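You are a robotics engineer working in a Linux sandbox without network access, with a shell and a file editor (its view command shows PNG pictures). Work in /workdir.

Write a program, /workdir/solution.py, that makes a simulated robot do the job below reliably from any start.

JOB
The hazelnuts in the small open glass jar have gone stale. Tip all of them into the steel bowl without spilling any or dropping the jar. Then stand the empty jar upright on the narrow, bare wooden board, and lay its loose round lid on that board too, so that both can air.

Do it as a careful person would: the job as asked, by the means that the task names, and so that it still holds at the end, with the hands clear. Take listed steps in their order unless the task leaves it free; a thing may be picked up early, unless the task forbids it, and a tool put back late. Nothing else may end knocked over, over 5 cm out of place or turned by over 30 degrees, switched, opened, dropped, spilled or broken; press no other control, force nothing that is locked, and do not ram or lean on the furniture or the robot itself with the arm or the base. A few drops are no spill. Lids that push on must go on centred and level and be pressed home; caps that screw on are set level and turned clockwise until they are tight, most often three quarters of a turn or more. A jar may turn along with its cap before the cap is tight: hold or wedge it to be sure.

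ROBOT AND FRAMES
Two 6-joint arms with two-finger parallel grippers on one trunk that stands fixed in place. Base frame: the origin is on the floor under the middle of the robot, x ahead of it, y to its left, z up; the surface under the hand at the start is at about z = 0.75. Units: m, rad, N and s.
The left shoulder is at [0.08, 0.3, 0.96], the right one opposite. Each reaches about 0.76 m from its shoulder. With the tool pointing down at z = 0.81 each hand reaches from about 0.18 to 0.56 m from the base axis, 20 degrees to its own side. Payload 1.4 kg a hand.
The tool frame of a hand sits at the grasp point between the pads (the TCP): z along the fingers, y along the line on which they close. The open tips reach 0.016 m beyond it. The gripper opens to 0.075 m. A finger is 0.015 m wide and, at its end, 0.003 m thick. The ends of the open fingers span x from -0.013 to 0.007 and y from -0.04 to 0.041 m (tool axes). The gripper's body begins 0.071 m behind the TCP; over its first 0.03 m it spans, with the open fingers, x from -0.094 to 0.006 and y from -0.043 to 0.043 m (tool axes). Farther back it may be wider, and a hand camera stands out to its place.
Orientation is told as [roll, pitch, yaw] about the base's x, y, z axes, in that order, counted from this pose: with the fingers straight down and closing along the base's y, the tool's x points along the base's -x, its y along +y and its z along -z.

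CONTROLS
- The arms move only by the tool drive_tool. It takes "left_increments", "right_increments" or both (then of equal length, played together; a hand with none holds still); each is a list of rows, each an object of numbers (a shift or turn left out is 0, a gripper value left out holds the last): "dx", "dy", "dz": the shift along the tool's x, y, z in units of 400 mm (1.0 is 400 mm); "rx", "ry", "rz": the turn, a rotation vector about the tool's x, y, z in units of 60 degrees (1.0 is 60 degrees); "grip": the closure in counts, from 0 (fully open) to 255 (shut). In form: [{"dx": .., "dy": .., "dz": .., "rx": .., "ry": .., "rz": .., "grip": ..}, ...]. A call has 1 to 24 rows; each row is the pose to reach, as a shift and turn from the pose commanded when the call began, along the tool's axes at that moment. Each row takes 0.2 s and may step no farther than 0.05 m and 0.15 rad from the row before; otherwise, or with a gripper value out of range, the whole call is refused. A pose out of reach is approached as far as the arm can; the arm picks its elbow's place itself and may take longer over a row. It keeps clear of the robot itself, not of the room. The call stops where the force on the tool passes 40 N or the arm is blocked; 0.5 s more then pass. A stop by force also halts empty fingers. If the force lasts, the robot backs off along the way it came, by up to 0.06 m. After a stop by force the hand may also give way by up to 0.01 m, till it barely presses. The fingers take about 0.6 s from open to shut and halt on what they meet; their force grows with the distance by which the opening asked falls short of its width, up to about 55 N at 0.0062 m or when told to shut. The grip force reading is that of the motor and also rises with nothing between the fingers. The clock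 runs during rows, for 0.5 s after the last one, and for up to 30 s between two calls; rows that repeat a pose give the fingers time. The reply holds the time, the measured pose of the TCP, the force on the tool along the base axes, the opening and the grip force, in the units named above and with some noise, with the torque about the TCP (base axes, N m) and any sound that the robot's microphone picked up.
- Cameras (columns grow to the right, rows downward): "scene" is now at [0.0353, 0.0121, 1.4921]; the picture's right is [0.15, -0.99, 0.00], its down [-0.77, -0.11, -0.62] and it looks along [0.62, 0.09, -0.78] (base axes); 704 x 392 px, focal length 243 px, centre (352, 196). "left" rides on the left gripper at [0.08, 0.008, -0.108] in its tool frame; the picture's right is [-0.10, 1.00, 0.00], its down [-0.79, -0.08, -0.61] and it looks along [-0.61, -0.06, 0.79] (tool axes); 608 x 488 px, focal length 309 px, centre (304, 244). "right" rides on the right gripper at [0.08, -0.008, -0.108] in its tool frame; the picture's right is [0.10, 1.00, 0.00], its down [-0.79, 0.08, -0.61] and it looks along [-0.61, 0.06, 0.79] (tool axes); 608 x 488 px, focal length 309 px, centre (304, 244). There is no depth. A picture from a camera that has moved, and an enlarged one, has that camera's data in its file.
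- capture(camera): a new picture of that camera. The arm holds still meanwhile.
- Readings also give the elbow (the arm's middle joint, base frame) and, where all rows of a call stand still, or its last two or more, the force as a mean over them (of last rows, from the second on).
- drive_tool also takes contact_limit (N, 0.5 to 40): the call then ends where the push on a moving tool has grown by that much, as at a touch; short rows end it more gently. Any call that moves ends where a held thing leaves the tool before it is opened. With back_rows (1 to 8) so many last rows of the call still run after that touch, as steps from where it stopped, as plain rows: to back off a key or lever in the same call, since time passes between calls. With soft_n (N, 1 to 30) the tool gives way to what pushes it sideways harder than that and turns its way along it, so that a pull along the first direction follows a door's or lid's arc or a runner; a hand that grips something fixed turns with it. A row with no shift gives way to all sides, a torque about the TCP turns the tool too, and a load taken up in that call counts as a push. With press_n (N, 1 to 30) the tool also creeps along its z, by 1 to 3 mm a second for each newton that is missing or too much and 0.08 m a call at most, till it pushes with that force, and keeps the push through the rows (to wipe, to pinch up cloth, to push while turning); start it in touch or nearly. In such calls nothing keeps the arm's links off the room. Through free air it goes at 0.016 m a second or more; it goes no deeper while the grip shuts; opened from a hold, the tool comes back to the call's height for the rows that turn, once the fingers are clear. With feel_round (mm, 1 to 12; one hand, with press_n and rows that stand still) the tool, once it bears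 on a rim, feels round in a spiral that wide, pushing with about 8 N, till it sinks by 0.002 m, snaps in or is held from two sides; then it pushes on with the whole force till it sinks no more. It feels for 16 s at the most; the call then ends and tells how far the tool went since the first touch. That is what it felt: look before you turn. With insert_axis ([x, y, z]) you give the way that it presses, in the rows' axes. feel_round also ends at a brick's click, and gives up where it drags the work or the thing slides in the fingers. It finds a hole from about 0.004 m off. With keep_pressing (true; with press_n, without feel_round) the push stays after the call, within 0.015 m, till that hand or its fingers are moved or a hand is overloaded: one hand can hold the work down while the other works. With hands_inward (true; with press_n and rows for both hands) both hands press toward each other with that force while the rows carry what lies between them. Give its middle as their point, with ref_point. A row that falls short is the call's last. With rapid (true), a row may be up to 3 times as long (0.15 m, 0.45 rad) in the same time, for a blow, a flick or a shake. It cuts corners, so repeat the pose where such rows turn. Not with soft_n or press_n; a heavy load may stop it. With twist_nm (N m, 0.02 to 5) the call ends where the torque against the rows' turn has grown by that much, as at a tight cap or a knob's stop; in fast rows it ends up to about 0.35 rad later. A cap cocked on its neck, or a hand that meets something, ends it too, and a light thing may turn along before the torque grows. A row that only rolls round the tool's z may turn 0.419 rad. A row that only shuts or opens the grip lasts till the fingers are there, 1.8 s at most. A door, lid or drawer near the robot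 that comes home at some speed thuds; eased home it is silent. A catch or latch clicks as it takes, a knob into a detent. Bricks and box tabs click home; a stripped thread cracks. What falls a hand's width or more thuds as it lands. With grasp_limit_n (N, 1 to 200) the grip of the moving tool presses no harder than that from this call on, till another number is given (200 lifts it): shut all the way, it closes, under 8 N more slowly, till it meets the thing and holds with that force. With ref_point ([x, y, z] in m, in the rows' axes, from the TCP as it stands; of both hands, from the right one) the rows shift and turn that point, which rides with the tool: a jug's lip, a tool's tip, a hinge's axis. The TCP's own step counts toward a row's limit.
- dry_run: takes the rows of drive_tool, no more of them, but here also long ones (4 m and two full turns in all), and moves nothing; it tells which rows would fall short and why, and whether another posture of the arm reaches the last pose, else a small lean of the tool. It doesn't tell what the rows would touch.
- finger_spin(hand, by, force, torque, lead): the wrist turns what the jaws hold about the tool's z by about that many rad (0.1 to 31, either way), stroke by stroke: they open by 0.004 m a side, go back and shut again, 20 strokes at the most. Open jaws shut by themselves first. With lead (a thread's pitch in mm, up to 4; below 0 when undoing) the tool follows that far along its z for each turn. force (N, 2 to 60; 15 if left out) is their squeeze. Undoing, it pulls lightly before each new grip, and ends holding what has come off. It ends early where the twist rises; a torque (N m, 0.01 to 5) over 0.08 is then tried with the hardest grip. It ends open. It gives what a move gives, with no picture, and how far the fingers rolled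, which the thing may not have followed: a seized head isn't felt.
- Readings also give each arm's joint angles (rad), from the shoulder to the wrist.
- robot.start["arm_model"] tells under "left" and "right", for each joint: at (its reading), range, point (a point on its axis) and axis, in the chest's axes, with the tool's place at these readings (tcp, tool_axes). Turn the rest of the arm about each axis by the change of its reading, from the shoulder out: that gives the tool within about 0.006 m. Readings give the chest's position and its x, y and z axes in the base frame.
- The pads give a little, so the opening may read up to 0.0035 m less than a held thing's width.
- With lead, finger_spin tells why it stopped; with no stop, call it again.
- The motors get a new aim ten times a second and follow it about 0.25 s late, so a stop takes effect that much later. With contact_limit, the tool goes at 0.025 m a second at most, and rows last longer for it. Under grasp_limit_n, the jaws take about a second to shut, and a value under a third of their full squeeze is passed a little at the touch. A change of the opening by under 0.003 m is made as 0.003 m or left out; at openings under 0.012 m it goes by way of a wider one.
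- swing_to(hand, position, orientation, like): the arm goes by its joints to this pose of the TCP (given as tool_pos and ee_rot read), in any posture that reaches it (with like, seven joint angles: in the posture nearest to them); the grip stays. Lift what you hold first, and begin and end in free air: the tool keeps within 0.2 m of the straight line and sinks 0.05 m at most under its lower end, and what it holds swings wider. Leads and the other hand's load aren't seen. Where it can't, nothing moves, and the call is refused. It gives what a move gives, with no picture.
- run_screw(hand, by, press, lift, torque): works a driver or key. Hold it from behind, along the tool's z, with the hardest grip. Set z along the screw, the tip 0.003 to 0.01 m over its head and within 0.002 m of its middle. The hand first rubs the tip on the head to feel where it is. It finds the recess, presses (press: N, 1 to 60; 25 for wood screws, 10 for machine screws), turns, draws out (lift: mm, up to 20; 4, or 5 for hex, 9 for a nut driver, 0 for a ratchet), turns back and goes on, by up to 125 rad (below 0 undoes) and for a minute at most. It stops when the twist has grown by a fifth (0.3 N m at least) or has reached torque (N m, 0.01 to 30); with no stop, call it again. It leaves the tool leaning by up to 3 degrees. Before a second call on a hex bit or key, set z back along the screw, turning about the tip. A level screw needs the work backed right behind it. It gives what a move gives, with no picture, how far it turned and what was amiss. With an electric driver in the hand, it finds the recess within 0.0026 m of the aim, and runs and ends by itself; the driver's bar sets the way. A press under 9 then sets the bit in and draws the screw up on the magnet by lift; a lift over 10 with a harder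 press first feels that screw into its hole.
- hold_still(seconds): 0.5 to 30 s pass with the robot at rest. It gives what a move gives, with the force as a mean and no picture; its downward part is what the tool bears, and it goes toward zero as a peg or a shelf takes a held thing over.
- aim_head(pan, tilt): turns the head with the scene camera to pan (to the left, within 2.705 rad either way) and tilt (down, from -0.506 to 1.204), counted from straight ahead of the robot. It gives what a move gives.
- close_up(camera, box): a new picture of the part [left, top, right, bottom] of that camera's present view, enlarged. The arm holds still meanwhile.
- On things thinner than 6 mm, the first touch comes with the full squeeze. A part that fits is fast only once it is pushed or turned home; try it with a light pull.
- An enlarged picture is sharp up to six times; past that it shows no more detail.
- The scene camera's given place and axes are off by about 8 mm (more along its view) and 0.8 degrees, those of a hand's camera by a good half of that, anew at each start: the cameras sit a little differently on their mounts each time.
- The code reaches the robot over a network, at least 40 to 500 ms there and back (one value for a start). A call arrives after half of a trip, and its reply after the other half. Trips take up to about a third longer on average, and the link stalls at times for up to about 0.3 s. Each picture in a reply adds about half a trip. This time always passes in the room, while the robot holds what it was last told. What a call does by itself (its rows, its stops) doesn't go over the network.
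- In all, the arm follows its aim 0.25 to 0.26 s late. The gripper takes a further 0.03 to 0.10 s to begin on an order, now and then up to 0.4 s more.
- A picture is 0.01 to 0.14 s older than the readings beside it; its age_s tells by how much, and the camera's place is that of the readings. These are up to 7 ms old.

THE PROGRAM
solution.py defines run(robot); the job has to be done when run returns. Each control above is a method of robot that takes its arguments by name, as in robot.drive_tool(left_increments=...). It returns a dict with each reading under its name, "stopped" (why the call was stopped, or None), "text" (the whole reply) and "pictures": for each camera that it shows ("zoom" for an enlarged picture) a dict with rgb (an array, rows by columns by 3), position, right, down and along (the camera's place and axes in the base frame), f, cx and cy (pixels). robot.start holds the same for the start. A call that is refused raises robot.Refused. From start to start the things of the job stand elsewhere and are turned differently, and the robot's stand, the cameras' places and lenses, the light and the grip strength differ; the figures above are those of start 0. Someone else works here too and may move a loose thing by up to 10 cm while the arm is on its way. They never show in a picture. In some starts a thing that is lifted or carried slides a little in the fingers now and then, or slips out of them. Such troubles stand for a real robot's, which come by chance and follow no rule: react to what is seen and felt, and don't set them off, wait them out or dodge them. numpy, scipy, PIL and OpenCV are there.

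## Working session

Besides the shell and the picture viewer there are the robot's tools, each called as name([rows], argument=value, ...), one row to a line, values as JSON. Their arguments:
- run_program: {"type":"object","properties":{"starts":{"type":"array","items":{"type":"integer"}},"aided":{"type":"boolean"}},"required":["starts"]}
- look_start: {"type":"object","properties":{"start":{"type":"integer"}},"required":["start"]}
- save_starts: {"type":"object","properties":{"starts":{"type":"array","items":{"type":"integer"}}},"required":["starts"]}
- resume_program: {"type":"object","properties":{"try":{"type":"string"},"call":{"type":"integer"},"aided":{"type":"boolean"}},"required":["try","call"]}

Start 0 reads:
clock: 0.0
left_tool_pos: [0.394, 0.301, 0.8911]
left_ee_rot: [-0.005, 0.014, 0.001]
left_force: [0.6, 0.8, -0.9]
left_torque: [0.02, 0.01, -0.04]
left_grip_width: 0.075
left_gripper_force: 0.2
left_joint angles: [-0.005, 0.461, 0.0, 1.613, 1.08, 1.566, -0.003]
left_elbow: [0.198, 0.301, 1.1961]
right_tool_pos: [0.3977, -0.2997, 0.8843]
right_ee_rot: [-0.005, -0.002, 0.009]
right_force: [0.0, 0.6, 0.0]
right_torque: [0.0, 0.0, 0.0]
right_grip_width: 0.075
right_gripper_force: 0.1
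right_joint angles: [0.003, 0.468, 0.0, 1.628, 1.044, 1.576, -0.005]
right_elbow: [0.199, -0.2991, 1.196]
chest position: [0.0, 0.0001, 0.96]
chest axes: [[1.0, 0.0, 0.0], [0.0, 1.0, 0.0], [0.0, 0.0, 1.0]]
head pan, tilt: [0.148, 0.897]
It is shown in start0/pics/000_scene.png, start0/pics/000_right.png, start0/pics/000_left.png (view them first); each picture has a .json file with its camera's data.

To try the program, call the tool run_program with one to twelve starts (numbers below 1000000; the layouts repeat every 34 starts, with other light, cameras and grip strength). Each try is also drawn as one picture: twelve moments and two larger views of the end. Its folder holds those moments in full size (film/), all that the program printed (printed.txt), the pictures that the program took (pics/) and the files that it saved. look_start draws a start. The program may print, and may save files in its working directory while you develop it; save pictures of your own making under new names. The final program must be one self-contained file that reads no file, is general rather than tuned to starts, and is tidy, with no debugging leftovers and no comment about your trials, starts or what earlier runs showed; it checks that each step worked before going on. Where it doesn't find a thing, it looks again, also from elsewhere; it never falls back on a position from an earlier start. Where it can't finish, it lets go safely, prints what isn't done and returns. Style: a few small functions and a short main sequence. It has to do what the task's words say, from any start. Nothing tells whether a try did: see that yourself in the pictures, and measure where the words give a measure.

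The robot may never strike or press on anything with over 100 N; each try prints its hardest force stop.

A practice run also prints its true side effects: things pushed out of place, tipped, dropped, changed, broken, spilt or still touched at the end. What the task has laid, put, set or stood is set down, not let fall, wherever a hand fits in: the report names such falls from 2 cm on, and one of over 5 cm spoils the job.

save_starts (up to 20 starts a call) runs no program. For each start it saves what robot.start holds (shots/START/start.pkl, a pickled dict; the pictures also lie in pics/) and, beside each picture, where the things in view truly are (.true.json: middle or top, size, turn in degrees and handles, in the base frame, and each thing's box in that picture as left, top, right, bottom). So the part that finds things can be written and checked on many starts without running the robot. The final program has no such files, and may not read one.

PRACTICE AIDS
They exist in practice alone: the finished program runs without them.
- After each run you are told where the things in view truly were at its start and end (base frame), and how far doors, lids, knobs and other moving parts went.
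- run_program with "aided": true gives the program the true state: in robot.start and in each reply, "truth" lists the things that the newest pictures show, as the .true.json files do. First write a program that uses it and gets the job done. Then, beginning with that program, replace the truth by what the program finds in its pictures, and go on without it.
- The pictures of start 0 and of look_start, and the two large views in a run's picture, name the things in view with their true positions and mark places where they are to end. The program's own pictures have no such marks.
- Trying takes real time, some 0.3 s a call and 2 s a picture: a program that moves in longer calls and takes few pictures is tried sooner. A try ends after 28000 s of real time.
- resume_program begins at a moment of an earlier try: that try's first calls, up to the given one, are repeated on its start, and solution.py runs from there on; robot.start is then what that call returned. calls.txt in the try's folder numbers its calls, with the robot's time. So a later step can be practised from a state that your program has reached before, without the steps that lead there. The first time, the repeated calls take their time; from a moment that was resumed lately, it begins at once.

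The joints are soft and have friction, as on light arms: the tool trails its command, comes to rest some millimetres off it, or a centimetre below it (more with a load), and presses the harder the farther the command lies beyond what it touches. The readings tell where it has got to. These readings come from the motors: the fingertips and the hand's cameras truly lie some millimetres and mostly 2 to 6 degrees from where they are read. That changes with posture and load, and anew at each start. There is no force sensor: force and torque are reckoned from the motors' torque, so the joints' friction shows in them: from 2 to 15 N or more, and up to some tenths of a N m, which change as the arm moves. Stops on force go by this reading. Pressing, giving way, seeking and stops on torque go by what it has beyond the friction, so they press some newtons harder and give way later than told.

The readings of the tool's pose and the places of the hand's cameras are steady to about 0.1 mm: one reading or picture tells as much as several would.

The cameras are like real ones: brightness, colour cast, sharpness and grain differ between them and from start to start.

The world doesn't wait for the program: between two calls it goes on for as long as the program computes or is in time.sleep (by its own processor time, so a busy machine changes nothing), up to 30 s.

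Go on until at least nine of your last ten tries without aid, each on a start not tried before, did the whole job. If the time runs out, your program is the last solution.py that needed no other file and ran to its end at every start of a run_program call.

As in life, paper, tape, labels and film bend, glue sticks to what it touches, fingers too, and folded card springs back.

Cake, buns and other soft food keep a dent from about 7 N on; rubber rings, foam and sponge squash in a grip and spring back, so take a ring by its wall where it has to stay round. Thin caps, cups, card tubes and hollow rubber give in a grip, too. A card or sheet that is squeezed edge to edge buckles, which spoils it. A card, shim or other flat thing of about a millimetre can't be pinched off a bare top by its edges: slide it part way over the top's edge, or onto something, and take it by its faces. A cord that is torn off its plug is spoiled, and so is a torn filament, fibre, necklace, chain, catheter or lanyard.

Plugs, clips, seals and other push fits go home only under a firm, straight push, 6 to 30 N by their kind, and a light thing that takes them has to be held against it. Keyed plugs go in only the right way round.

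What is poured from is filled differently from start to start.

```bash
cd /workdir; ls -laR . | head -50; cat start0/pics/*.json; nproc; free -g; python3 -c "import cv2, scipy, numpy, sys; print(cv2.__version__, scipy.__version__, numpy.__version__, sys.version)"
```

```text
.:
total 16
drwxr-xr-x  4 agent agent 4096 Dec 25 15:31 .
drwxr-xr-x 22 root  root  4096 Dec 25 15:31 ..
drwxr-xr-x  2 agent agent 4096 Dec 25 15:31 pics
drwxr-xr-x  3 agent agent 4096 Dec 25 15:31 start0

./pics:
total 8
drwxr-xr-x 2 agent agent 4096 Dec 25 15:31 .
drwxr-xr-x 4 agent agent 4096 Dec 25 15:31 ..

./start0:
total 12
drwxr-xr-x 3 agent agent 4096 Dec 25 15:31 .
drwxr-xr-x 4 agent agent 4096 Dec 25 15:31 ..
drwxr-xr-x 2 agent agent 4096 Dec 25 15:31 pics

./start0/pics:
total 1128
drwxr-xr-x 2 agent agent   4096 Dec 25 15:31 .
drwxr-xr-x 3 agent agent   4096 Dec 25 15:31 ..
-rw-r--r-- 1 agent agent    199 Jan  1  1970 000_left.json
-rw-r--r-- 1 agent agent 335738 Jan  1  1970 000_left.png
-rw-r--r-- 1 agent agent    198 Jan  1  1970 000_right.json
-rw-r--r-- 1 agent agent 365612 Jan  1  1970 000_right.png
-rw-r--r-- 1 agent agent    197 Jan  1  1970 000_scene.json
-rw-r--r-- 1 agent agent 428047 Jan  1  1970 000_scene.png
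{"position": [0.315, 0.3102, 1.0009], "right": [0.0976, 0.9952, -0.0069], "down": [0.7954, -0.0739, 0.6016], "along": [0.5982, -0.0642, -0.7987], "f": 309.1, "cx": 304.0, "cy": 244.0, "age_s": 0.039}{"position": [0.3171, -0.3071, 0.9912], "right": [-0.1056, 0.9944, -0.0055], "down": [0.7854, 0.0867, 0.6129], "along": [0.61, 0.0604, -0.7901], "f": 309.1, "cx": 304.0, "cy": 244.0, "age_s": 0.043}{"position": [0.0353, 0.0121, 1.4921], "right": [0.147, -0.9891, 0.0], "down": [-0.7732, -0.1149, -0.6237], "along": [0.6169, 0.0917, -0.7817], "f": 243.2, "cx": 352.0, "cy": 196.0, "age_s": 0.032}2
               total        used        free      shared  buff/cache   available
Mem:               3           0           3           0           0           3
Swap:              0           0           0
4.12.0 1.16.1 2.3.5 3.13.15 (main, Aug  5 2026, 12:25:43) [GCC 15.3.0]
```

View /workdir/start0/pics/000_scene.png

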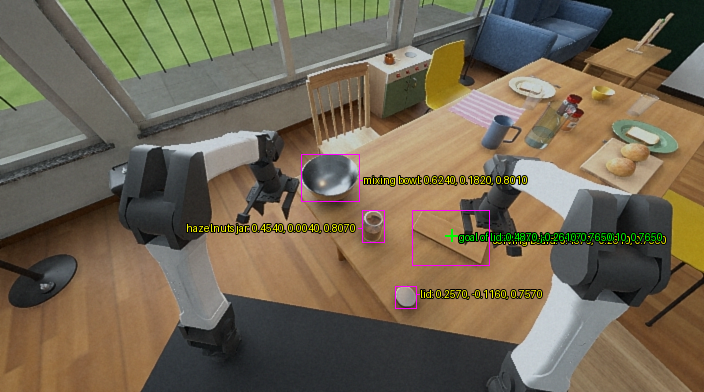

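View /workdir/start0/pics/000_right.png

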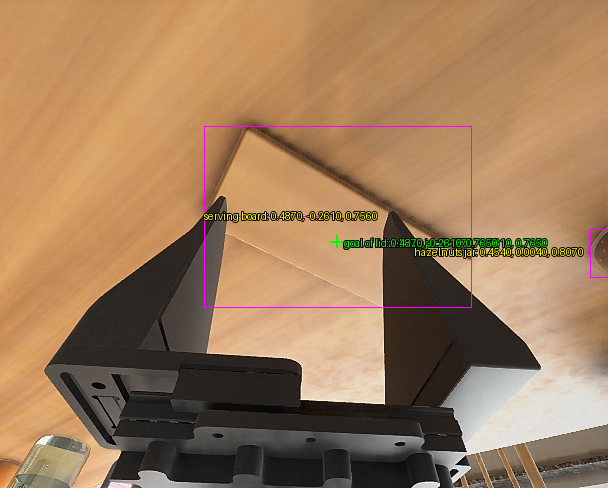

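View /workdir/start0/pics/000_left.png

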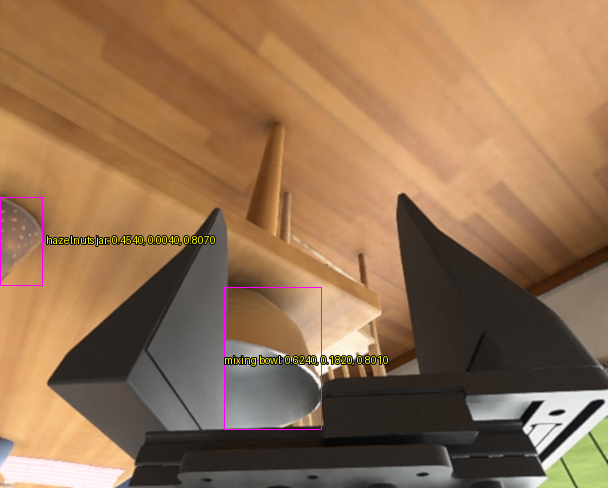

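save_starts(starts=[0,1,2,3,4,5,6,7,8,9,10,11,12,13,14,15,16,17,18,19])

```text
shots/0: start.pkl, pics/000_scene.true.json, pics/000_right.true.json, pics/000_left.true.json
shots/1: start.pkl, pics/000_scene.true.json, pics/000_right.true.json, pics/000_left.true.json
shots/2: start.pkl, pics/000_scene.true.json, pics/000_right.true.json, pics/000_left.true.json
shots/3: start.pkl, pics/000_scene.true.json, pics/000_right.true.json, pics/000_left.true.json
shots/4: start.pkl, pics/000_scene.true.json, pics/000_right.true.json, pics/000_left.true.json
shots/5: start.pkl, pics/000_scene.true.json, pics/000_right.true.json, pics/000_left.true.json
shots/6: start.pkl, pics/000_scene.true.json, pics/000_right.true.json, pics/000_left.true.json
shots/7: start.pkl, pics/000_scene.true.json, pics/000_right.true.json, pics/000_left.true.json
shots/8: start.pkl, pics/000_scene.true.json, pics/000_right.true.json, pics/000_left.true.json
shots/9: start.pkl, pics/000_scene.true.json, pics/000_right.true.json, pics/000_left.true.json
shots/10: start.pkl, pics/000_scene.true.json, pics/000_right.true.json, pics/000_left.true.json
shots/11: start.pkl, pics/000_scene.true.json, pics/000_right.true.json, pics/000_left.true.json
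shots/12: start.pkl, pics/000_scene.true.json, pics/000_right.true.json, pics/000_left.true.json
shots/13: start.pkl, pics/000_scene.true.json, pics/000_right.true.json, pics/000_left.true.json
shots/14: start.pkl, pics/000_scene.true.json, pics/000_right.true.json, pics/000_left.true.json
shots/15: start.pkl, pics/000_scene.true.json, pics/000_right.true.json, pics/000_left.true.json
shots/16: start.pkl, pics/000_scene.true.json, pics/000_right.true.json, pics/000_left.true.json
shots/17: start.pkl, pics/000_scene.true.json, pics/000_right.true.json, pics/000_left.true.json
shots/18: start.pkl, pics/000_scene.true.json, pics/000_right.true.json, pics/000_left.true.json
shots/19: start.pkl, pics/000_scene.true.json, pics/000_right.true.json, pics/000_left.true.json
```

```bash
cd /workdir; ls shots/0 shots/0/pics; cat shots/0/pics/000_scene.true.json; python3 -c "
import pickle
d=pickle.load(open('shots/0/start.pkl','rb'))
for k,v in d.items():
    if k=='pictures':
        for c,p in v.items(): print(c,{a:(b if a!='rgb' else b.shape) for a,b in p.items()})
    else: print(k,repr(v))
"
```

```text
shots/0:
pics
start.pkl

shots/0/pics:
000_left.json
000_left.png
000_left.true.json
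000_right.json
000_right.png
000_right.true.json
000_scene.json
000_scene.png
000_scene.true.json
{"time_s": 0.0, "things": [{"name": "hazelnuts jar", "centre": [0.454, 0.004, 0.807], "size": [0.068, 0.068, 0.114], "yaw": 56.0, "tilt": 0, "foot_top_z": [0.75, 0.864], "box": [362, 210, 384, 242]}, {"name": "mixing bowl", "centre": [0.624, 0.182, 0.801], "size": [0.21, 0.2, 0.101], "yaw": -139.0, "tilt": 0, "foot_top_z": [0.75, 0.851], "box": [301, 154, 359, 201]}, {"name": "serving board", "centre": [0.487, -0.261, 0.756], "size": [0.24, 0.1, 0.012], "yaw": -114.0, "tilt": 0, "foot_top_z": [0.75, 0.762], "box": [412, 210, 489, 265]}, {"name": "lid", "centre": [0.257, -0.116, 0.757], "size": [0.058, 0.057, 0.015], "yaw": 135.0, "tilt": 0, "foot_top_z": [0.75, 0.765], "box": [395, 286, 416, 308]}]}stopped None
text 'clock: 0.0\nleft_tool_pos: [0.394, 0.301, 0.8911]\nleft_ee_rot: [-0.005, 0.014, 0.001]\nleft_force: [0.6, 0.8, -0.9]\nleft_torque: [0.02, 0.01, -0.04]\nleft_grip_width: 0.075\nleft_gripper_force: 0.2\nleft_joint angles: [-0.005, 0.461, 0.0, 1.613, 1.08, 1.566, -0.003]\nleft_elbow: [0.198, 0.301, 1.1961]\nright_tool_pos: [0.3977, -0.2997, 0.8843]\nright_ee_rot: [-0.005, -0.002, 0.009]\nright_force: [0.0, 0.6, 0.0]\nright_torque: [0.0, 0.0, 0.0]\nright_grip_width: 0.075\nright_gripper_force: 0.1\nright_joint angles: [0.003, 0.468, 0.0, 1.628, 1.044, 1.576, -0.005]\nright_elbow: [0.199, -0.2991, 1.196]\nchest position: [0.0, 0.0001, 0.96]\nchest axes: [[1.0, 0.0, 0.0], [0.0, 1.0, 0.0], [0.0, 0.0, 1.0]]\nhead pan, tilt: [0.148, 0.897]'
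clock 0.0
left_tool_pos [0.394, 0.301, 0.8911]
left_ee_rot [-0.005, 0.014, 0.001]
left_force [0.6, 0.8, -0.9]
left_torque [0.02, 0.01, -0.04]
left_grip_width 0.075
left_gripper_force 0.2
left_joint angles [-0.005, 0.461, 0.0, 1.613, 1.08, 1.566, -0.003]
left_elbow [0.198, 0.301, 1.1961]
right_tool_pos [0.3977, -0.2997, 0.8843]
right_ee_rot [-0.005, -0.002, 0.009]
right_force [0.0, 0.6, 0.0]
right_torque [0.0, 0.0, 0.0]
right_grip_width 0.075
right_gripper_force 0.1
right_joint angles [0.003, 0.468, 0.0, 1.628, 1.044, 1.576, -0.005]
right_elbow [0.199, -0.2991, 1.196]
chest position [0.0, 0.0001, 0.96]
chest axes [[1.0, 0.0, 0.0], [0.0, 1.0, 0.0], [0.0, 0.0, 1.0]]
head pan, tilt [0.148, 0.897]
scene {'position': array([0.0353, 0.0121, 1.4921]), 'right': array([ 0.147 , -0.9891,  0.    ]), 'down': array([-0.7732, -0.1149, -0.6237]), 'along': array([ 0.6169,  0.0917, -0.7817]), 'f': 243.2, 'cx': 352.0, 'cy': 196.0, 'age_s': 0.032, 'rgb': (392, 704, 3)}
right {'position': array([ 0.3171, -0.3071,  0.9912]), 'right': array([-0.1056,  0.9944, -0.0055]), 'down': array([0.7854, 0.0867, 0.6129]), 'along': array([ 0.61  ,  0.0604, -0.7901]), 'f': 309.1, 'cx': 304.0, 'cy': 244.0, 'age_s': 0.043, 'rgb': (488, 608, 3)}
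left {'position': array([0.315 , 0.3102, 1.0009]), 'right': array([ 0.0976,  0.9952, -0.0069]), 'down': array([ 0.7954, -0.0739,  0.6016]), 'along': array([ 0.5982, -0.0642, -0.7987]), 'f': 309.1, 'cx': 304.0, 'cy': 244.0, 'age_s': 0.039, 'rgb': (488, 608, 3)}
arm_model {'left': {'at': [-0.00506, 0.46147, 0.0, 1.61303, 1.08053, 1.56504, -0.00401], 'range': [[-2.58309, 3.01942], [-1.53589, 2.05949], [0.0, 0.0], [0.03491, 3.05433], [-1.53589, 1.53589], [0.03491, 3.10669], [-2.05949, 2.05949]], 'point': [[0.06, 0.3, -0.0409], [0.08, 0.3001, 0.0], [0.08, 0.3001, 0.0], [0.1975, 0.3007, 0.2364], [0.4411, 0.3019, 0.1707], [0.4796, 0.3021, 0.0962], [0.4396, 0.3017, 0.0614]], 'axis': [[0.0, 0.0, -1.0], [-0.005, 1.0, 0.0], [0.0, 0.0, 0.0], [-0.005, 1.0, 0.0], [-0.005, 1.0, 0.0], [0.9999, 0.005, -0.0134], [0.0134, 0.0058, 0.9999]], 'slides': [False, False, False, False, False, False, False], 'tcp': [0.3939, 0.3009, -0.069], 'tool_axes': [[-0.9999, -0.001, 0.0134], [-0.001, 1.0, -0.0058], [-0.0134, -0.0058, -0.9999]]}, 'right': {'at': [0.00419, 0.4681, 0.0, 1.62787, 1.04371, 1.57638, -0.00524], 'range': [[-2.58309, 3.01942], [-1.53589, 2.05949], [0.0, 0.0], [0.03491, 3.05433], [-1.53589, 1.53589], [0.03491, 3.10669], [-2.05949, 2.05949]], 'point': [[0.06, -0.3, -0.0409], [0.08, -0.2999, 0.0], [0.08, -0.2999, 0.0], [0.1991, -0.2994, 0.2356], [0.4412, -0.2984, 0.1647], [0.4808, -0.2982, 0.0908], [0.4414, -0.2986, 0.0554]], 'axis': [[0.0, 0.0, 1.0], [-0.0042, 1.0, 0.0], [0.0, 0.0, 0.0], [-0.0042, 1.0, 0.0], [-0.0042, 1.0, 0.0], [-1.0, -0.0042, -0.002], [0.002, -0.0056, -1.0]], 'slides': [False, False, False, False, False, False, False], 'tcp': [0.3977, -0.2997, -0.0757], 'tool_axes': [[-1.0, -0.0094, -0.0019], [-0.0094, 0.9999, -0.0056], [0.002, -0.0056, -1.0]]}}
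```

save_starts(starts=[20,21,22,23,24,25,26,27,28,29,30,31,32,33])

```text
shots/20: start.pkl, pics/000_scene.true.json, pics/000_right.true.json, pics/000_left.true.json
shots/21: start.pkl, pics/000_scene.true.json, pics/000_right.true.json, pics/000_left.true.json
shots/22: start.pkl, pics/000_scene.true.json, pics/000_right.true.json, pics/000_left.true.json
shots/23: start.pkl, pics/000_scene.true.json, pics/000_right.true.json, pics/000_left.true.json
shots/24: start.pkl, pics/000_scene.true.json, pics/000_right.true.json, pics/000_left.true.json
shots/25: start.pkl, pics/000_scene.true.json, pics/000_right.true.json, pics/000_left.true.json
shots/26: start.pkl, pics/000_scene.true.json, pics/000_right.true.json, pics/000_left.true.json
shots/27: start.pkl, pics/000_scene.true.json, pics/000_right.true.json, pics/000_left.true.json
shots/28: start.pkl, pics/000_scene.true.json, pics/000_right.true.json, pics/000_left.true.json
shots/29: start.pkl, pics/000_scene.true.json, pics/000_right.true.json, pics/000_left.true.json
shots/30: start.pkl, pics/000_scene.true.json, pics/000_right.true.json, pics/000_left.true.json
shots/31: start.pkl, pics/000_scene.true.json, pics/000_right.true.json, pics/000_left.true.json
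shots/32: start.pkl, pics/000_scene.true.json, pics/000_right.true.json, pics/000_left.true.json
shots/33: start.pkl, pics/000_scene.true.json, pics/000_right.true.json, pics/000_left.true.json
```

```bash
cd /workdir; python3 -c "
import json,pickle
for s in range(34):
    d=pickle.load(open(f'shots/{s}/start.pkl','rb'))
    t=json.load(open(f'shots/{s}/pics/000_scene.true.json'))
    print(s,d['head pan, tilt'],d['left_tool_pos'],d['right_tool_pos'],d['pictures']['scene']['position'],d['pictures']['scene']['f'],d['pictures']['left']['f'], d['chest position'])
    for x in t['things']: print('    ',x['name'],x['centre'],x['size'],x['yaw'],x['foot_top_z'],x['box'])
"
```

```text
0 [0.148, 0.897] [0.394, 0.301, 0.8911] [0.3977, -0.2997, 0.8843] [0.0353 0.0121 1.4921] 243.2 309.1 [0.0, 0.0001, 0.96]
     hazelnuts jar [0.454, 0.004, 0.807] [0.068, 0.068, 0.114] 56.0 [0.75, 0.864] [362, 210, 384, 242]
     mixing bowl [0.624, 0.182, 0.801] [0.21, 0.2, 0.101] -139.0 [0.75, 0.851] [301, 154, 359, 201]
     serving board [0.487, -0.261, 0.756] [0.24, 0.1, 0.012] -114.0 [0.75, 0.762] [412, 210, 489, 265]
     lid [0.257, -0.116, 0.757] [0.058, 0.057, 0.015] 135.0 [0.75, 0.765] [395, 286, 416, 308]
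1 [-0.012, 1.002] [0.3977, 0.2966, 0.8851] [0.3977, -0.2994, 0.8844] [ 2.9200e-02 -8.0000e-04  1.4838e+00] 253.0 309.1 [0.0001, 0.0001, 0.9599]
     hazelnuts jar [0.496, -0.013, 0.807] [0.068, 0.068, 0.114] -110.0 [0.75, 0.864] [343, 168, 364, 202]
     mixing bowl [0.573, 0.222, 0.801] [0.21, 0.2, 0.101] 87.0 [0.75, 0.851] [250, 136, 313, 191]
     serving board [0.664, -0.235, 0.756] [0.24, 0.1, 0.012] -91.0 [0.75, 0.762] [379, 146, 443, 166]
     lid [0.48, -0.205, 0.757] [0.058, 0.057, 0.015] -180.0 [0.75, 0.765] [402, 189, 420, 205]
2 [0.098, 0.878] [0.3968, 0.3012, 0.8854] [0.3975, -0.3027, 0.8844] [0.0371 0.0081 1.4937] 250.3 309.1 [0.0, -0.0, 0.9598]
     hazelnuts jar [0.325, 0.146, 0.807] [0.068, 0.068, 0.114] -37.0 [0.75, 0.864] [299, 252, 326, 287]
     mixing bowl [0.486, 0.478, 0.801] [0.21, 0.2, 0.101] -135.0 [0.75, 0.851] [189, 181, 243, 239]
     serving board [0.501, -0.054, 0.756] [0.24, 0.1, 0.012] 90.0 [0.75, 0.762] [346, 215, 419, 246]
     lid [0.33, -0.034, 0.757] [0.058, 0.057, 0.015] -180.0 [0.75, 0.765] [365, 268, 385, 289]
3 [0.091, 0.995] [0.3979, 0.3008, 0.8858] [0.3973, -0.2995, 0.8843] [0.0298 0.0068 1.4839] 251.1 309.1 [-0.0001, 0.0001, 0.9599]
     hazelnuts jar [0.436, 0.035, 0.807] [0.068, 0.068, 0.114] 42.0 [0.75, 0.864] [341, 190, 363, 222]
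     mixing bowl [0.646, 0.18, 0.801] [0.21, 0.2, 0.101] 117.0 [0.75, 0.851] [286, 125, 346, 175]
     serving board [0.52, -0.236, 0.756] [0.24, 0.1, 0.012] -165.0 [0.75, 0.762] [407, 170, 457, 230]
     lid [0.238, -0.097, 0.757] [0.058, 0.057, 0.015] 135.0 [0.75, 0.765] [381, 264, 402, 285]
4 [0.127, 0.883] [0.3967, 0.3008, 0.8854] [0.3988, -0.2996, 0.8849] [0.0364 0.0105 1.4933] 247.0 309.1 [0.0, 0.0, 0.9601]
     hazelnuts jar [0.472, -0.205, 0.807] [0.068, 0.068, 0.114] 83.0 [0.75, 0.864] [423, 220, 452, 255]
     mixing bowl [0.527, 0.19, 0.801] [0.21, 0.2, 0.101] -71.0 [0.75, 0.851] [287, 177, 350, 232]
     serving board [0.658, -0.249, 0.756] [0.24, 0.1, 0.012] -12.0 [0.75, 0.762] [424, 177, 459, 232]
     lid [0.48, -0.31, 0.757] [0.058, 0.057, 0.015] -180.0 [0.75, 0.765] [457, 238, 477, 256]
5 [0.272, 0.799] [0.3971, 0.2998, 0.8851] [0.3971, -0.3006, 0.8846] [0.0387 0.0237 1.5003] 236.2 309.1 [-0.0, -0.0001, 0.96]
     hazelnuts jar [0.481, -0.095, 0.807] [0.068, 0.068, 0.114] 57.0 [0.75, 0.864] [410, 243, 436, 276]
     mixing bowl [0.6, 0.113, 0.801] [0.21, 0.2, 0.101] -175.0 [0.75, 0.851] [342, 191, 400, 239]
     serving board [0.694, -0.145, 0.756] [0.24, 0.1, 0.012] 101.0 [0.75, 0.762] [407, 211, 471, 235]
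     lid [0.43, -0.297, 0.757] [0.058, 0.057, 0.015] -180.0 [0.75, 0.765] [474, 287, 496, 308]
6 [0.19, 0.922] [0.3991, 0.2969, 0.8842] [0.3985, -0.297, 0.8841] [0.0333 0.0152 1.4902] 258.5 309.1 [0.0002, 0.0, 0.9601]
     hazelnuts jar [0.312, 0.139, 0.807] [0.068, 0.068, 0.114] -13.0 [0.75, 0.864] [315, 237, 341, 272]
     mixing bowl [0.558, 0.358, 0.801] [0.21, 0.2, 0.101] -74.0 [0.75, 0.851] [250, 147, 314, 199]
     serving board [0.585, -0.024, 0.756] [0.24, 0.1, 0.012] 22.0 [0.75, 0.762] [372, 170, 419, 229]
     lid [0.33, -0.046, 0.757] [0.058, 0.057, 0.015] -180.0 [0.75, 0.765] [382, 257, 403, 278]
7 [0.199, 1.025] [0.3981, 0.297, 0.8848] [0.3963, -0.3012, 0.884] [0.0262 0.0145 1.4821] 273.9 309.1 [0.0, 0.0001, 0.9599]
     hazelnuts jar [0.547, -0.025, 0.807] [0.068, 0.068, 0.114] 115.0 [0.75, 0.864] [380, 154, 405, 191]
     mixing bowl [0.639, 0.24, 0.801] [0.21, 0.2, 0.101] 68.0 [0.75, 0.851] [282, 106, 348, 160]
     serving board [0.402, -0.216, 0.756] [0.24, 0.1, 0.012] 5.0 [0.75, 0.762] [430, 196, 473, 275]
     lid [0.298, -0.086, 0.757] [0.058, 0.057, 0.015] 135.0 [0.75, 0.765] [391, 247, 413, 269]
8 [0.113, 0.922] [0.3969, 0.301, 0.8856] [0.398, -0.3034, 0.8845] [0.0342 0.0091 1.49  ] 258.7 309.1 [-0.0002, -0.0001, 0.9601]
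     hazelnuts jar [0.648, 0.067, 0.807] [0.068, 0.068, 0.114] -179.0 [0.75, 0.864] [350, 160, 370, 192]
     mixing bowl [0.546, 0.254, 0.801] [0.21, 0.2, 0.101] 2.0 [0.75, 0.851] [272, 161, 332, 216]
     serving board [0.739, -0.142, 0.756] [0.24, 0.1, 0.012] -128.0 [0.75, 0.762] [385, 150, 450, 195]
     lid [0.508, -0.15, 0.757] [0.058, 0.057, 0.015] -180.0 [0.75, 0.765] [411, 214, 430, 231]
9 [-0.169, 0.831] [0.3955, 0.2993, 0.8944] [0.3985, -0.2998, 0.884] [ 0.039  -0.0145  1.4977] 239.0 309.1 [0.0001, -0.0001, 0.96]
     hazelnuts jar [0.593, -0.008, 0.807] [0.068, 0.068, 0.114] 134.0 [0.75, 0.864] [313, 200, 333, 231]
     mixing bowl [0.666, 0.31, 0.801] [0.21, 0.2, 0.101] -32.0 [0.75, 0.851] [200, 185, 262, 234]
     serving board [0.552, -0.203, 0.756] [0.24, 0.1, 0.012] -7.0 [0.75, 0.762] [361, 199, 395, 252]
     lid [0.397, 0.001, 0.757] [0.058, 0.057, 0.015] 135.0 [0.75, 0.765] [320, 262, 338, 280]
10 [0.255, 0.878] [0.3971, 0.2988, 0.8856] [0.3983, -0.3002, 0.8846] [0.0347 0.021  1.4936] 264.0 309.1 [-0.0, -0.0001, 0.9601]
     hazelnuts jar [0.584, -0.015, 0.807] [0.068, 0.068, 0.114] -28.0 [0.75, 0.864] [395, 191, 420, 226]
     mixing bowl [0.635, 0.201, 0.801] [0.21, 0.2, 0.101] -16.0 [0.75, 0.851] [316, 155, 379, 207]
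     serving board [0.602, -0.212, 0.756] [0.24, 0.1, 0.012] 134.0 [0.75, 0.762] [428, 201, 503, 254]
     lid [0.429, -0.25, 0.757] [0.058, 0.057, 0.015] -180.0 [0.75, 0.765] [469, 267, 492, 288]
11 [-0.115, 0.913] [0.3982, 0.3007, 0.8858] [0.3986, -0.3008, 0.8848] [ 0.0346 -0.0093  1.4908] 296.3 309.1 [0.0001, 0.0, 0.9601]
     hazelnuts jar [0.371, 0.025, 0.807] [0.068, 0.068, 0.114] -165.0 [0.75, 0.864] [307, 235, 335, 275]
     mixing bowl [0.687, 0.061, 0.801] [0.21, 0.2, 0.101] -28.0 [0.75, 0.851] [270, 133, 338, 189]
     serving board [0.506, -0.201, 0.756] [0.24, 0.1, 0.012] -90.0 [0.75, 0.762] [355, 198, 439, 232]
     lid [0.264, -0.052, 0.757] [0.058, 0.057, 0.015] 135.0 [0.75, 0.765] [344, 287, 367, 313]
12 [-0.496, 1.131] [0.3976, 0.2974, 0.8845] [0.3943, -0.3002, 0.8842] [ 0.0115 -0.0311  1.4747] 237.6 309.1 [-0.0, -0.0, 0.96]
     hazelnuts jar [0.439, 0.062, 0.807] [0.068, 0.068, 0.114] -103.0 [0.75, 0.864] [247, 174, 278, 207]
     mixing bowl [0.695, 0.08, 0.801] [0.21, 0.2, 0.101] 136.0 [0.75, 0.851] [195, 104, 260, 158]
     serving board [0.453, -0.273, 0.756] [0.24, 0.1, 0.012] -123.0 [0.75, 0.762] [319, 141, 388, 170]
     lid [0.296, -0.154, 0.757] [0.058, 0.057, 0.015] 135.0 [0.75, 0.765] [336, 195, 354, 213]
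13 [0.08, 0.927] [0.3941, 0.2982, 0.8889] [0.3979, -0.3003, 0.8844] [0.034  0.0064 1.4896] 268.4 309.1 [-0.0002, 0.0001, 0.9601]
     hazelnuts jar [0.513, -0.049, 0.807] [0.068, 0.068, 0.114] -74.0 [0.75, 0.864] [367, 195, 391, 231]
     mixing bowl [0.701, 0.303, 0.801] [0.21, 0.2, 0.101] -176.0 [0.75, 0.851] [245, 133, 308, 183]
     serving board [0.73, -0.145, 0.756] [0.24, 0.1, 0.012] 90.0 [0.75, 0.762] [372, 161, 440, 186]
     lid [0.544, -0.15, 0.757] [0.058, 0.057, 0.015] -180.0 [0.75, 0.765] [400, 207, 419, 224]
14 [-0.23, 0.929] [0.3979, 0.2995, 0.8856] [0.3972, -0.3027, 0.8844] [ 0.032  -0.0184  1.4895] 253.7 309.1 [0.0002, -0.0, 0.96]
     hazelnuts jar [0.356, 0.089, 0.807] [0.068, 0.068, 0.114] 6.0 [0.75, 0.864] [273, 245, 303, 280]
     mixing bowl [0.629, 0.18, 0.801] [0.21, 0.2, 0.101] -37.0 [0.75, 0.851] [216, 161, 283, 216]
     serving board [0.552, -0.213, 0.756] [0.24, 0.1, 0.012] 133.0 [0.75, 0.762] [341, 172, 397, 229]
     lid [0.303, -0.091, 0.757] [0.058, 0.057, 0.015] 135.0 [0.75, 0.765] [344, 262, 364, 282]
15 [0.3, 0.859] [0.3955, 0.3031, 0.8884] [0.3974, -0.2998, 0.8839] [0.0348 0.0251 1.4953] 233.7 309.1 [0.0001, -0.0, 0.96]
     hazelnuts jar [0.528, -0.048, 0.807] [0.068, 0.068, 0.114] -132.0 [0.75, 0.864] [401, 210, 425, 243]
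     mixing bowl [0.65, 0.178, 0.801] [0.21, 0.2, 0.101] -106.0 [0.75, 0.851] [332, 161, 388, 207]
     serving board [0.706, -0.316, 0.756] [0.24, 0.1, 0.012] 84.0 [0.75, 0.762] [453, 196, 521, 228]
     lid [0.48, -0.319, 0.757] [0.058, 0.057, 0.015] -180.0 [0.75, 0.765] [482, 259, 503, 277]
16 [0.047, 0.866] [0.3981, 0.3019, 0.8857] [0.3977, -0.3005, 0.8845] [0.0381 0.004  1.4947] 316.1 309.1 [0.0, -0.0002, 0.96]
     hazelnuts jar [0.509, -0.066, 0.807] [0.068, 0.068, 0.114] -91.0 [0.75, 0.864] [373, 206, 401, 248]
     mixing bowl [0.63, 0.131, 0.801] [0.21, 0.2, 0.101] -41.0 [0.75, 0.851] [278, 152, 354, 215]
     serving board [0.757, -0.166, 0.756] [0.24, 0.1, 0.012] 88.0 [0.75, 0.762] [377, 160, 455, 188]
     lid [0.541, -0.3, 0.757] [0.058, 0.057, 0.015] -180.0 [0.75, 0.765] [459, 221, 478, 241]
17 [0.077, 1.138] [0.3938, 0.299, 0.8892] [0.3968, -0.3005, 0.8837] [0.0187 0.005  1.4743] 250.7 309.1 [-0.0001, 0.0, 0.9601]
     hazelnuts jar [0.393, 0.033, 0.807] [0.068, 0.068, 0.114] 67.0 [0.75, 0.864] [336, 161, 359, 195]
     mixing bowl [0.609, 0.132, 0.801] [0.21, 0.2, 0.101] -129.0 [0.75, 0.851] [289, 87, 354, 143]
     serving board [0.376, -0.238, 0.756] [0.24, 0.1, 0.012] 74.0 [0.75, 0.762] [391, 171, 472, 222]
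     lid [0.274, -0.062, 0.757] [0.058, 0.057, 0.015] 135.0 [0.75, 0.765] [365, 212, 385, 232]
18 [-0.12, 0.873] [0.3978, 0.3033, 0.8851] [0.397, -0.2999, 0.8843] [ 0.0372 -0.0101  1.4941] 289.9 309.1 [-0.0002, -0.0, 0.9601]
     hazelnuts jar [0.409, 0.084, 0.807] [0.068, 0.068, 0.114] 166.0 [0.75, 0.864] [282, 240, 313, 281]
     mixing bowl [0.803, 0.074, 0.801] [0.21, 0.2, 0.101] 161.0 [0.75, 0.851] [265, 128, 329, 179]
     serving board [0.628, -0.232, 0.756] [0.24, 0.1, 0.012] -149.0 [0.75, 0.762] [361, 169, 426, 227]
     lid [0.332, -0.135, 0.757] [0.058, 0.057, 0.015] 135.0 [0.75, 0.765] [373, 274, 396, 297]
19 [-0.08, 0.745] [0.3982, 0.3007, 0.8852] [0.1891, -0.6278, 0.8815] [ 0.0445 -0.0073  1.5053] 249.4 309.1 [0.0003, 0.0001, 0.96]
     hazelnuts jar [0.494, -0.336, 0.807] [0.068, 0.068, 0.114] -34.0 [0.75, 0.864] [422, 242, 448, 273]
     mixing bowl [0.552, 0.049, 0.801] [0.21, 0.2, 0.101] 66.0 [0.75, 0.851] [286, 217, 350, 274]
     serving board [0.69, -0.419, 0.756] [0.24, 0.1, 0.012] 38.0 [0.75, 0.762] [407, 200, 471, 246]
     lid [0.43, -0.446, 0.757] [0.058, 0.057, 0.015] -180.0 [0.75, 0.765] [461, 271, 481, 289]
20 [0.223, 0.782] [0.3941, 0.3002, 0.8882] [0.398, -0.2995, 0.8842] [0.0406 0.0197 1.5019] 283.5 309.1 [0.0001, -0.0001, 0.96]
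     hazelnuts jar [0.474, 0.101, 0.807] [0.068, 0.068, 0.114] 161.0 [0.75, 0.864] [341, 244, 366, 284]
     mixing bowl [0.626, 0.327, 0.801] [0.21, 0.2, 0.101] 39.0 [0.75, 0.851] [275, 181, 328, 235]
     serving board [0.68, 0.01, 0.756] [0.24, 0.1, 0.012] -36.0 [0.75, 0.762] [357, 202, 425, 254]
     lid [0.43, -0.173, 0.757] [0.058, 0.057, 0.015] -180.0 [0.75, 0.765] [436, 296, 459, 319]
21 [-0.042, 0.853] [0.3968, 0.3006, 0.8846] [0.3972, -0.2996, 0.8844] [ 0.0388 -0.0036  1.4958] 302.5 309.1 [0.0001, 0.0001, 0.9602]
     hazelnuts jar [0.521, 0.012, 0.807] [0.068, 0.068, 0.114] -142.0 [0.75, 0.864] [326, 215, 351, 255]
     mixing bowl [0.622, 0.253, 0.801] [0.21, 0.2, 0.101] 154.0 [0.75, 0.851] [217, 175, 291, 237]
     serving board [0.757, -0.182, 0.756] [0.24, 0.1, 0.012] 158.0 [0.75, 0.762] [370, 159, 415, 214]
     lid [0.579, -0.2, 0.757] [0.058, 0.057, 0.015] -180.0 [0.75, 0.765] [398, 217, 418, 234]
22 [-0.188, 1.03] [0.3957, 0.3012, 0.8848] [0.3976, -0.3011, 0.8841] [ 0.0258 -0.0136  1.4817] 295.6 309.1 [0.0001, 0.0001, 0.9601]
     hazelnuts jar [0.484, -0.062, 0.807] [0.068, 0.068, 0.114] -71.0 [0.75, 0.864] [328, 157, 354, 198]
     mixing bowl [0.575, 0.2, 0.801] [0.21, 0.2, 0.101] 166.0 [0.75, 0.851] [197, 125, 278, 194]
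     serving board [0.671, -0.136, 0.756] [0.24, 0.1, 0.012] 34.0 [0.75, 0.762] [319, 108, 393, 165]
     lid [0.48, -0.196, 0.757] [0.058, 0.057, 0.015] -180.0 [0.75, 0.765] [377, 172, 398, 191]
23 [0.419, 0.918] [0.3995, 0.3007, 0.8863] [0.3978, -0.3031, 0.8847] [0.028  0.0329 1.4904] 267.9 309.1 [0.0001, 0.0001, 0.9598]
     hazelnuts jar [0.696, -0.042, 0.807] [0.068, 0.068, 0.114] -168.0 [0.75, 0.864] [437, 161, 465, 195]
     mixing bowl [0.622, 0.213, 0.801] [0.21, 0.2, 0.101] 141.0 [0.75, 0.851] [343, 140, 405, 192]
     serving board [0.782, -0.233, 0.756] [0.24, 0.1, 0.012] 166.0 [0.75, 0.762] [480, 160, 531, 216]
     lid [0.578, -0.2, 0.757] [0.058, 0.057, 0.015] -180.0 [0.75, 0.765] [479, 220, 500, 238]
24 [0.37, 0.775] [0.3952, 0.3, 0.888] [0.3969, -0.3028, 0.8842] [0.0373 0.0322 1.5026] 237.2 309.1 [-0.0001, 0.0001, 0.96]
     hazelnuts jar [0.511, -0.027, 0.807] [0.068, 0.068, 0.114] -110.0 [0.75, 0.864] [407, 239, 433, 271]
     mixing bowl [0.62, 0.161, 0.801] [0.21, 0.2, 0.101] 75.0 [0.75, 0.851] [347, 188, 405, 236]
     serving board [0.734, -0.283, 0.756] [0.24, 0.1, 0.012] -79.0 [0.75, 0.762] [461, 219, 534, 249]
     lid [0.599, -0.25, 0.757] [0.058, 0.057, 0.015] -180.0 [0.75, 0.765] [477, 252, 497, 269]
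25 [-0.311, 1.04] [0.3983, 0.2996, 0.8851] [0.3976, -0.2996, 0.8843] [ 0.0229 -0.0222  1.4809] 242.5 309.1 [0.0, -0.0001, 0.9598]
     hazelnuts jar [0.487, 0.042, 0.807] [0.068, 0.068, 0.114] 104.0 [0.75, 0.864] [277, 171, 303, 203]
     mixing bowl [0.767, 0.168, 0.801] [0.21, 0.2, 0.101] -45.0 [0.75, 0.851] [207, 105, 268, 155]
     serving board [0.509, -0.218, 0.756] [0.24, 0.1, 0.012] 161.0 [0.75, 0.762] [348, 146, 377, 201]
     lid [0.33, -0.117, 0.757] [0.058, 0.057, 0.015] 135.0 [0.75, 0.765] [342, 213, 360, 231]
26 [0.365, 0.963] [0.3976, 0.2979, 0.8853] [0.3984, -0.303, 0.8845] [0.0267 0.0278 1.4867] 325.0 309.1 [0.0001, -0.0001, 0.9601]
     hazelnuts jar [0.432, 0.181, 0.807] [0.068, 0.068, 0.114] -172.0 [0.75, 0.864] [339, 185, 367, 230]
     mixing bowl [0.61, 0.321, 0.801] [0.21, 0.2, 0.101] 99.0 [0.75, 0.851] [313, 108, 366, 171]
     serving board [0.666, -0.028, 0.756] [0.24, 0.1, 0.012] 23.0 [0.75, 0.762] [427, 141, 480, 210]
     lid [0.443, -0.15, 0.757] [0.058, 0.057, 0.015] -180.0 [0.75, 0.765] [472, 243, 499, 268]
27 [0.072, 0.801] [0.398, 0.298, 0.8846] [0.3966, -0.3028, 0.8844] [0.0417 0.0063 1.5003] 260.9 309.1 [-0.0001, -0.0001, 0.96]
     hazelnuts jar [0.544, 0.091, 0.807] [0.068, 0.068, 0.114] 126.0 [0.75, 0.864] [327, 216, 348, 250]
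     mixing bowl [0.531, 0.309, 0.801] [0.21, 0.2, 0.101] 157.0 [0.75, 0.851] [243, 200, 301, 258]
     serving board [0.598, -0.189, 0.756] [0.24, 0.1, 0.012] -64.0 [0.75, 0.762] [383, 214, 456, 257]
     lid [0.42, -0.15, 0.757] [0.058, 0.057, 0.015] -180.0 [0.75, 0.765] [403, 271, 423, 292]
28 [0.056, 0.81] [0.398, 0.2978, 0.8855] [0.3974, -0.3007, 0.8846] [0.0412 0.0049 1.4994] 258.2 309.1 [0.0001, -0.0002, 0.9601]
     hazelnuts jar [0.584, -0.199, 0.807] [0.068, 0.068, 0.114] 88.0 [0.75, 0.864] [410, 208, 435, 243]
     mixing bowl [0.7, 0.181, 0.801] [0.21, 0.2, 0.101] -91.0 [0.75, 0.851] [283, 168, 343, 216]
     serving board [0.79, -0.271, 0.756] [0.24, 0.1, 0.012] -155.0 [0.75, 0.762] [406, 171, 461, 218]
     lid [0.53, -0.311, 0.757] [0.058, 0.057, 0.015] -180.0 [0.75, 0.765] [447, 240, 460, 258]
29 [-0.042, 0.909] [0.3965, 0.2993, 0.8849] [0.3987, -0.2996, 0.8843] [ 0.0354 -0.0034  1.491 ] 301.5 309.1 [0.0001, -0.0002, 0.9599]
     hazelnuts jar [0.398, 0.135, 0.807] [0.068, 0.068, 0.114] 44.0 [0.75, 0.864] [274, 230, 306, 271]
     mixing bowl [0.702, 0.286, 0.801] [0.21, 0.2, 0.101] -165.0 [0.75, 0.851] [209, 130, 281, 188]
     serving board [0.74, -0.167, 0.756] [0.24, 0.1, 0.012] 170.0 [0.75, 0.762] [374, 136, 407, 191]
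     lid [0.479, -0.15, 0.757] [0.058, 0.057, 0.015] -180.0 [0.75, 0.765] [386, 218, 408, 238]
30 [0.524, 1.101] [0.3967, 0.3018, 0.8848] [0.3983, -0.2998, 0.8843] [0.0126 0.0339 1.4767] 248.2 309.1 [-0.0001, -0.0001, 0.9601]
     hazelnuts jar [0.549, 0.015, 0.807] [0.068, 0.068, 0.114] 13.0 [0.75, 0.864] [424, 145, 452, 180]
     mixing bowl [0.554, 0.218, 0.801] [0.21, 0.2, 0.101] 174.0 [0.75, 0.851] [353, 104, 417, 160]
     serving board [0.717, -0.124, 0.756] [0.24, 0.1, 0.012] -92.0 [0.75, 0.762] [451, 130, 525, 178]
     lid [0.538, -0.15, 0.757] [0.058, 0.057, 0.015] -180.0 [0.75, 0.765] [470, 186, 490, 204]
31 [-0.318, 0.888] [0.3985, 0.2994, 0.8855] [0.3971, -0.2986, 0.8847] [ 0.0326 -0.0259  1.4928] 236.9 309.1 [0.0001, -0.0001, 0.9598]
     hazelnuts jar [0.491, -0.081, 0.807] [0.068, 0.068, 0.114] 162.0 [0.75, 0.864] [314, 202, 335, 233]
     mixing bowl [0.628, 0.168, 0.801] [0.21, 0.2, 0.101] 148.0 [0.75, 0.851] [213, 176, 276, 228]
     serving board [0.731, -0.308, 0.756] [0.24, 0.1, 0.012] -76.0 [0.75, 0.762] [334, 152, 389, 186]
     lid [0.48, -0.338, 0.757] [0.058, 0.057, 0.015] -180.0 [0.75, 0.765] [386, 203, 399, 217]
32 [0.18, 0.906] [0.3941, 0.2996, 0.8922] [0.3998, -0.3009, 0.8891] [0.0344 0.0146 1.4914] 306.5 309.1 [0.0001, -0.0001, 0.96]
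     hazelnuts jar [0.356, 0.04, 0.807] [0.068, 0.068, 0.114] -165.0 [0.75, 0.864] [353, 246, 382, 289]
     mixing bowl [0.618, 0.232, 0.801] [0.21, 0.2, 0.101] 163.0 [0.75, 0.851] [281, 143, 353, 202]
     serving board [0.53, -0.24, 0.756] [0.24, 0.1, 0.012] 143.0 [0.75, 0.762] [434, 203, 504, 275]
     lid [0.3, -0.088, 0.757] [0.058, 0.057, 0.015] 135.0 [0.75, 0.765] [403, 294, 428, 320]
33 [0.25, 0.862] [0.397, 0.2974, 0.8851] [0.3982, -0.2993, 0.8844] [0.0358 0.0207 1.495 ] 305.9 309.1 [-0.0002, -0.0001, 0.96]
     hazelnuts jar [0.371, 0.172, 0.807] [0.068, 0.068, 0.114] 126.0 [0.75, 0.864] [308, 247, 337, 290]
     mixing bowl [0.587, 0.191, 0.801] [0.21, 0.2, 0.101] -8.0 [0.75, 0.851] [301, 166, 375, 228]
     serving board [0.643, -0.093, 0.756] [0.24, 0.1, 0.012] 165.0 [0.75, 0.762] [404, 184, 460, 252]
     lid [0.38, -0.148, 0.757] [0.058, 0.057, 0.015] -180.0 [0.75, 0.765] [438, 290, 463, 315]
```

```bash
cd /workdir; mkdir -p view; python3 -c "
import cv2,numpy as np
for g in range(6):
    ims=[]
    for s in range(g*6,g*6+6):
        if s<34:
            im=cv2.imread(f'shots/{s}/pics/000_scene.png'); cv2.putText(im,str(s),(5,25),0,0.9,(0,0,255),2)
        else: im=np.zeros((392,704,3),np.uint8)
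        ims.append(im)
    cv2.imwrite(f'view/scenes{g}.png',np.vstack([np.hstack(ims[i:i+2]) for i in (0,2,4)]))
"
```

```text
(no output)
```

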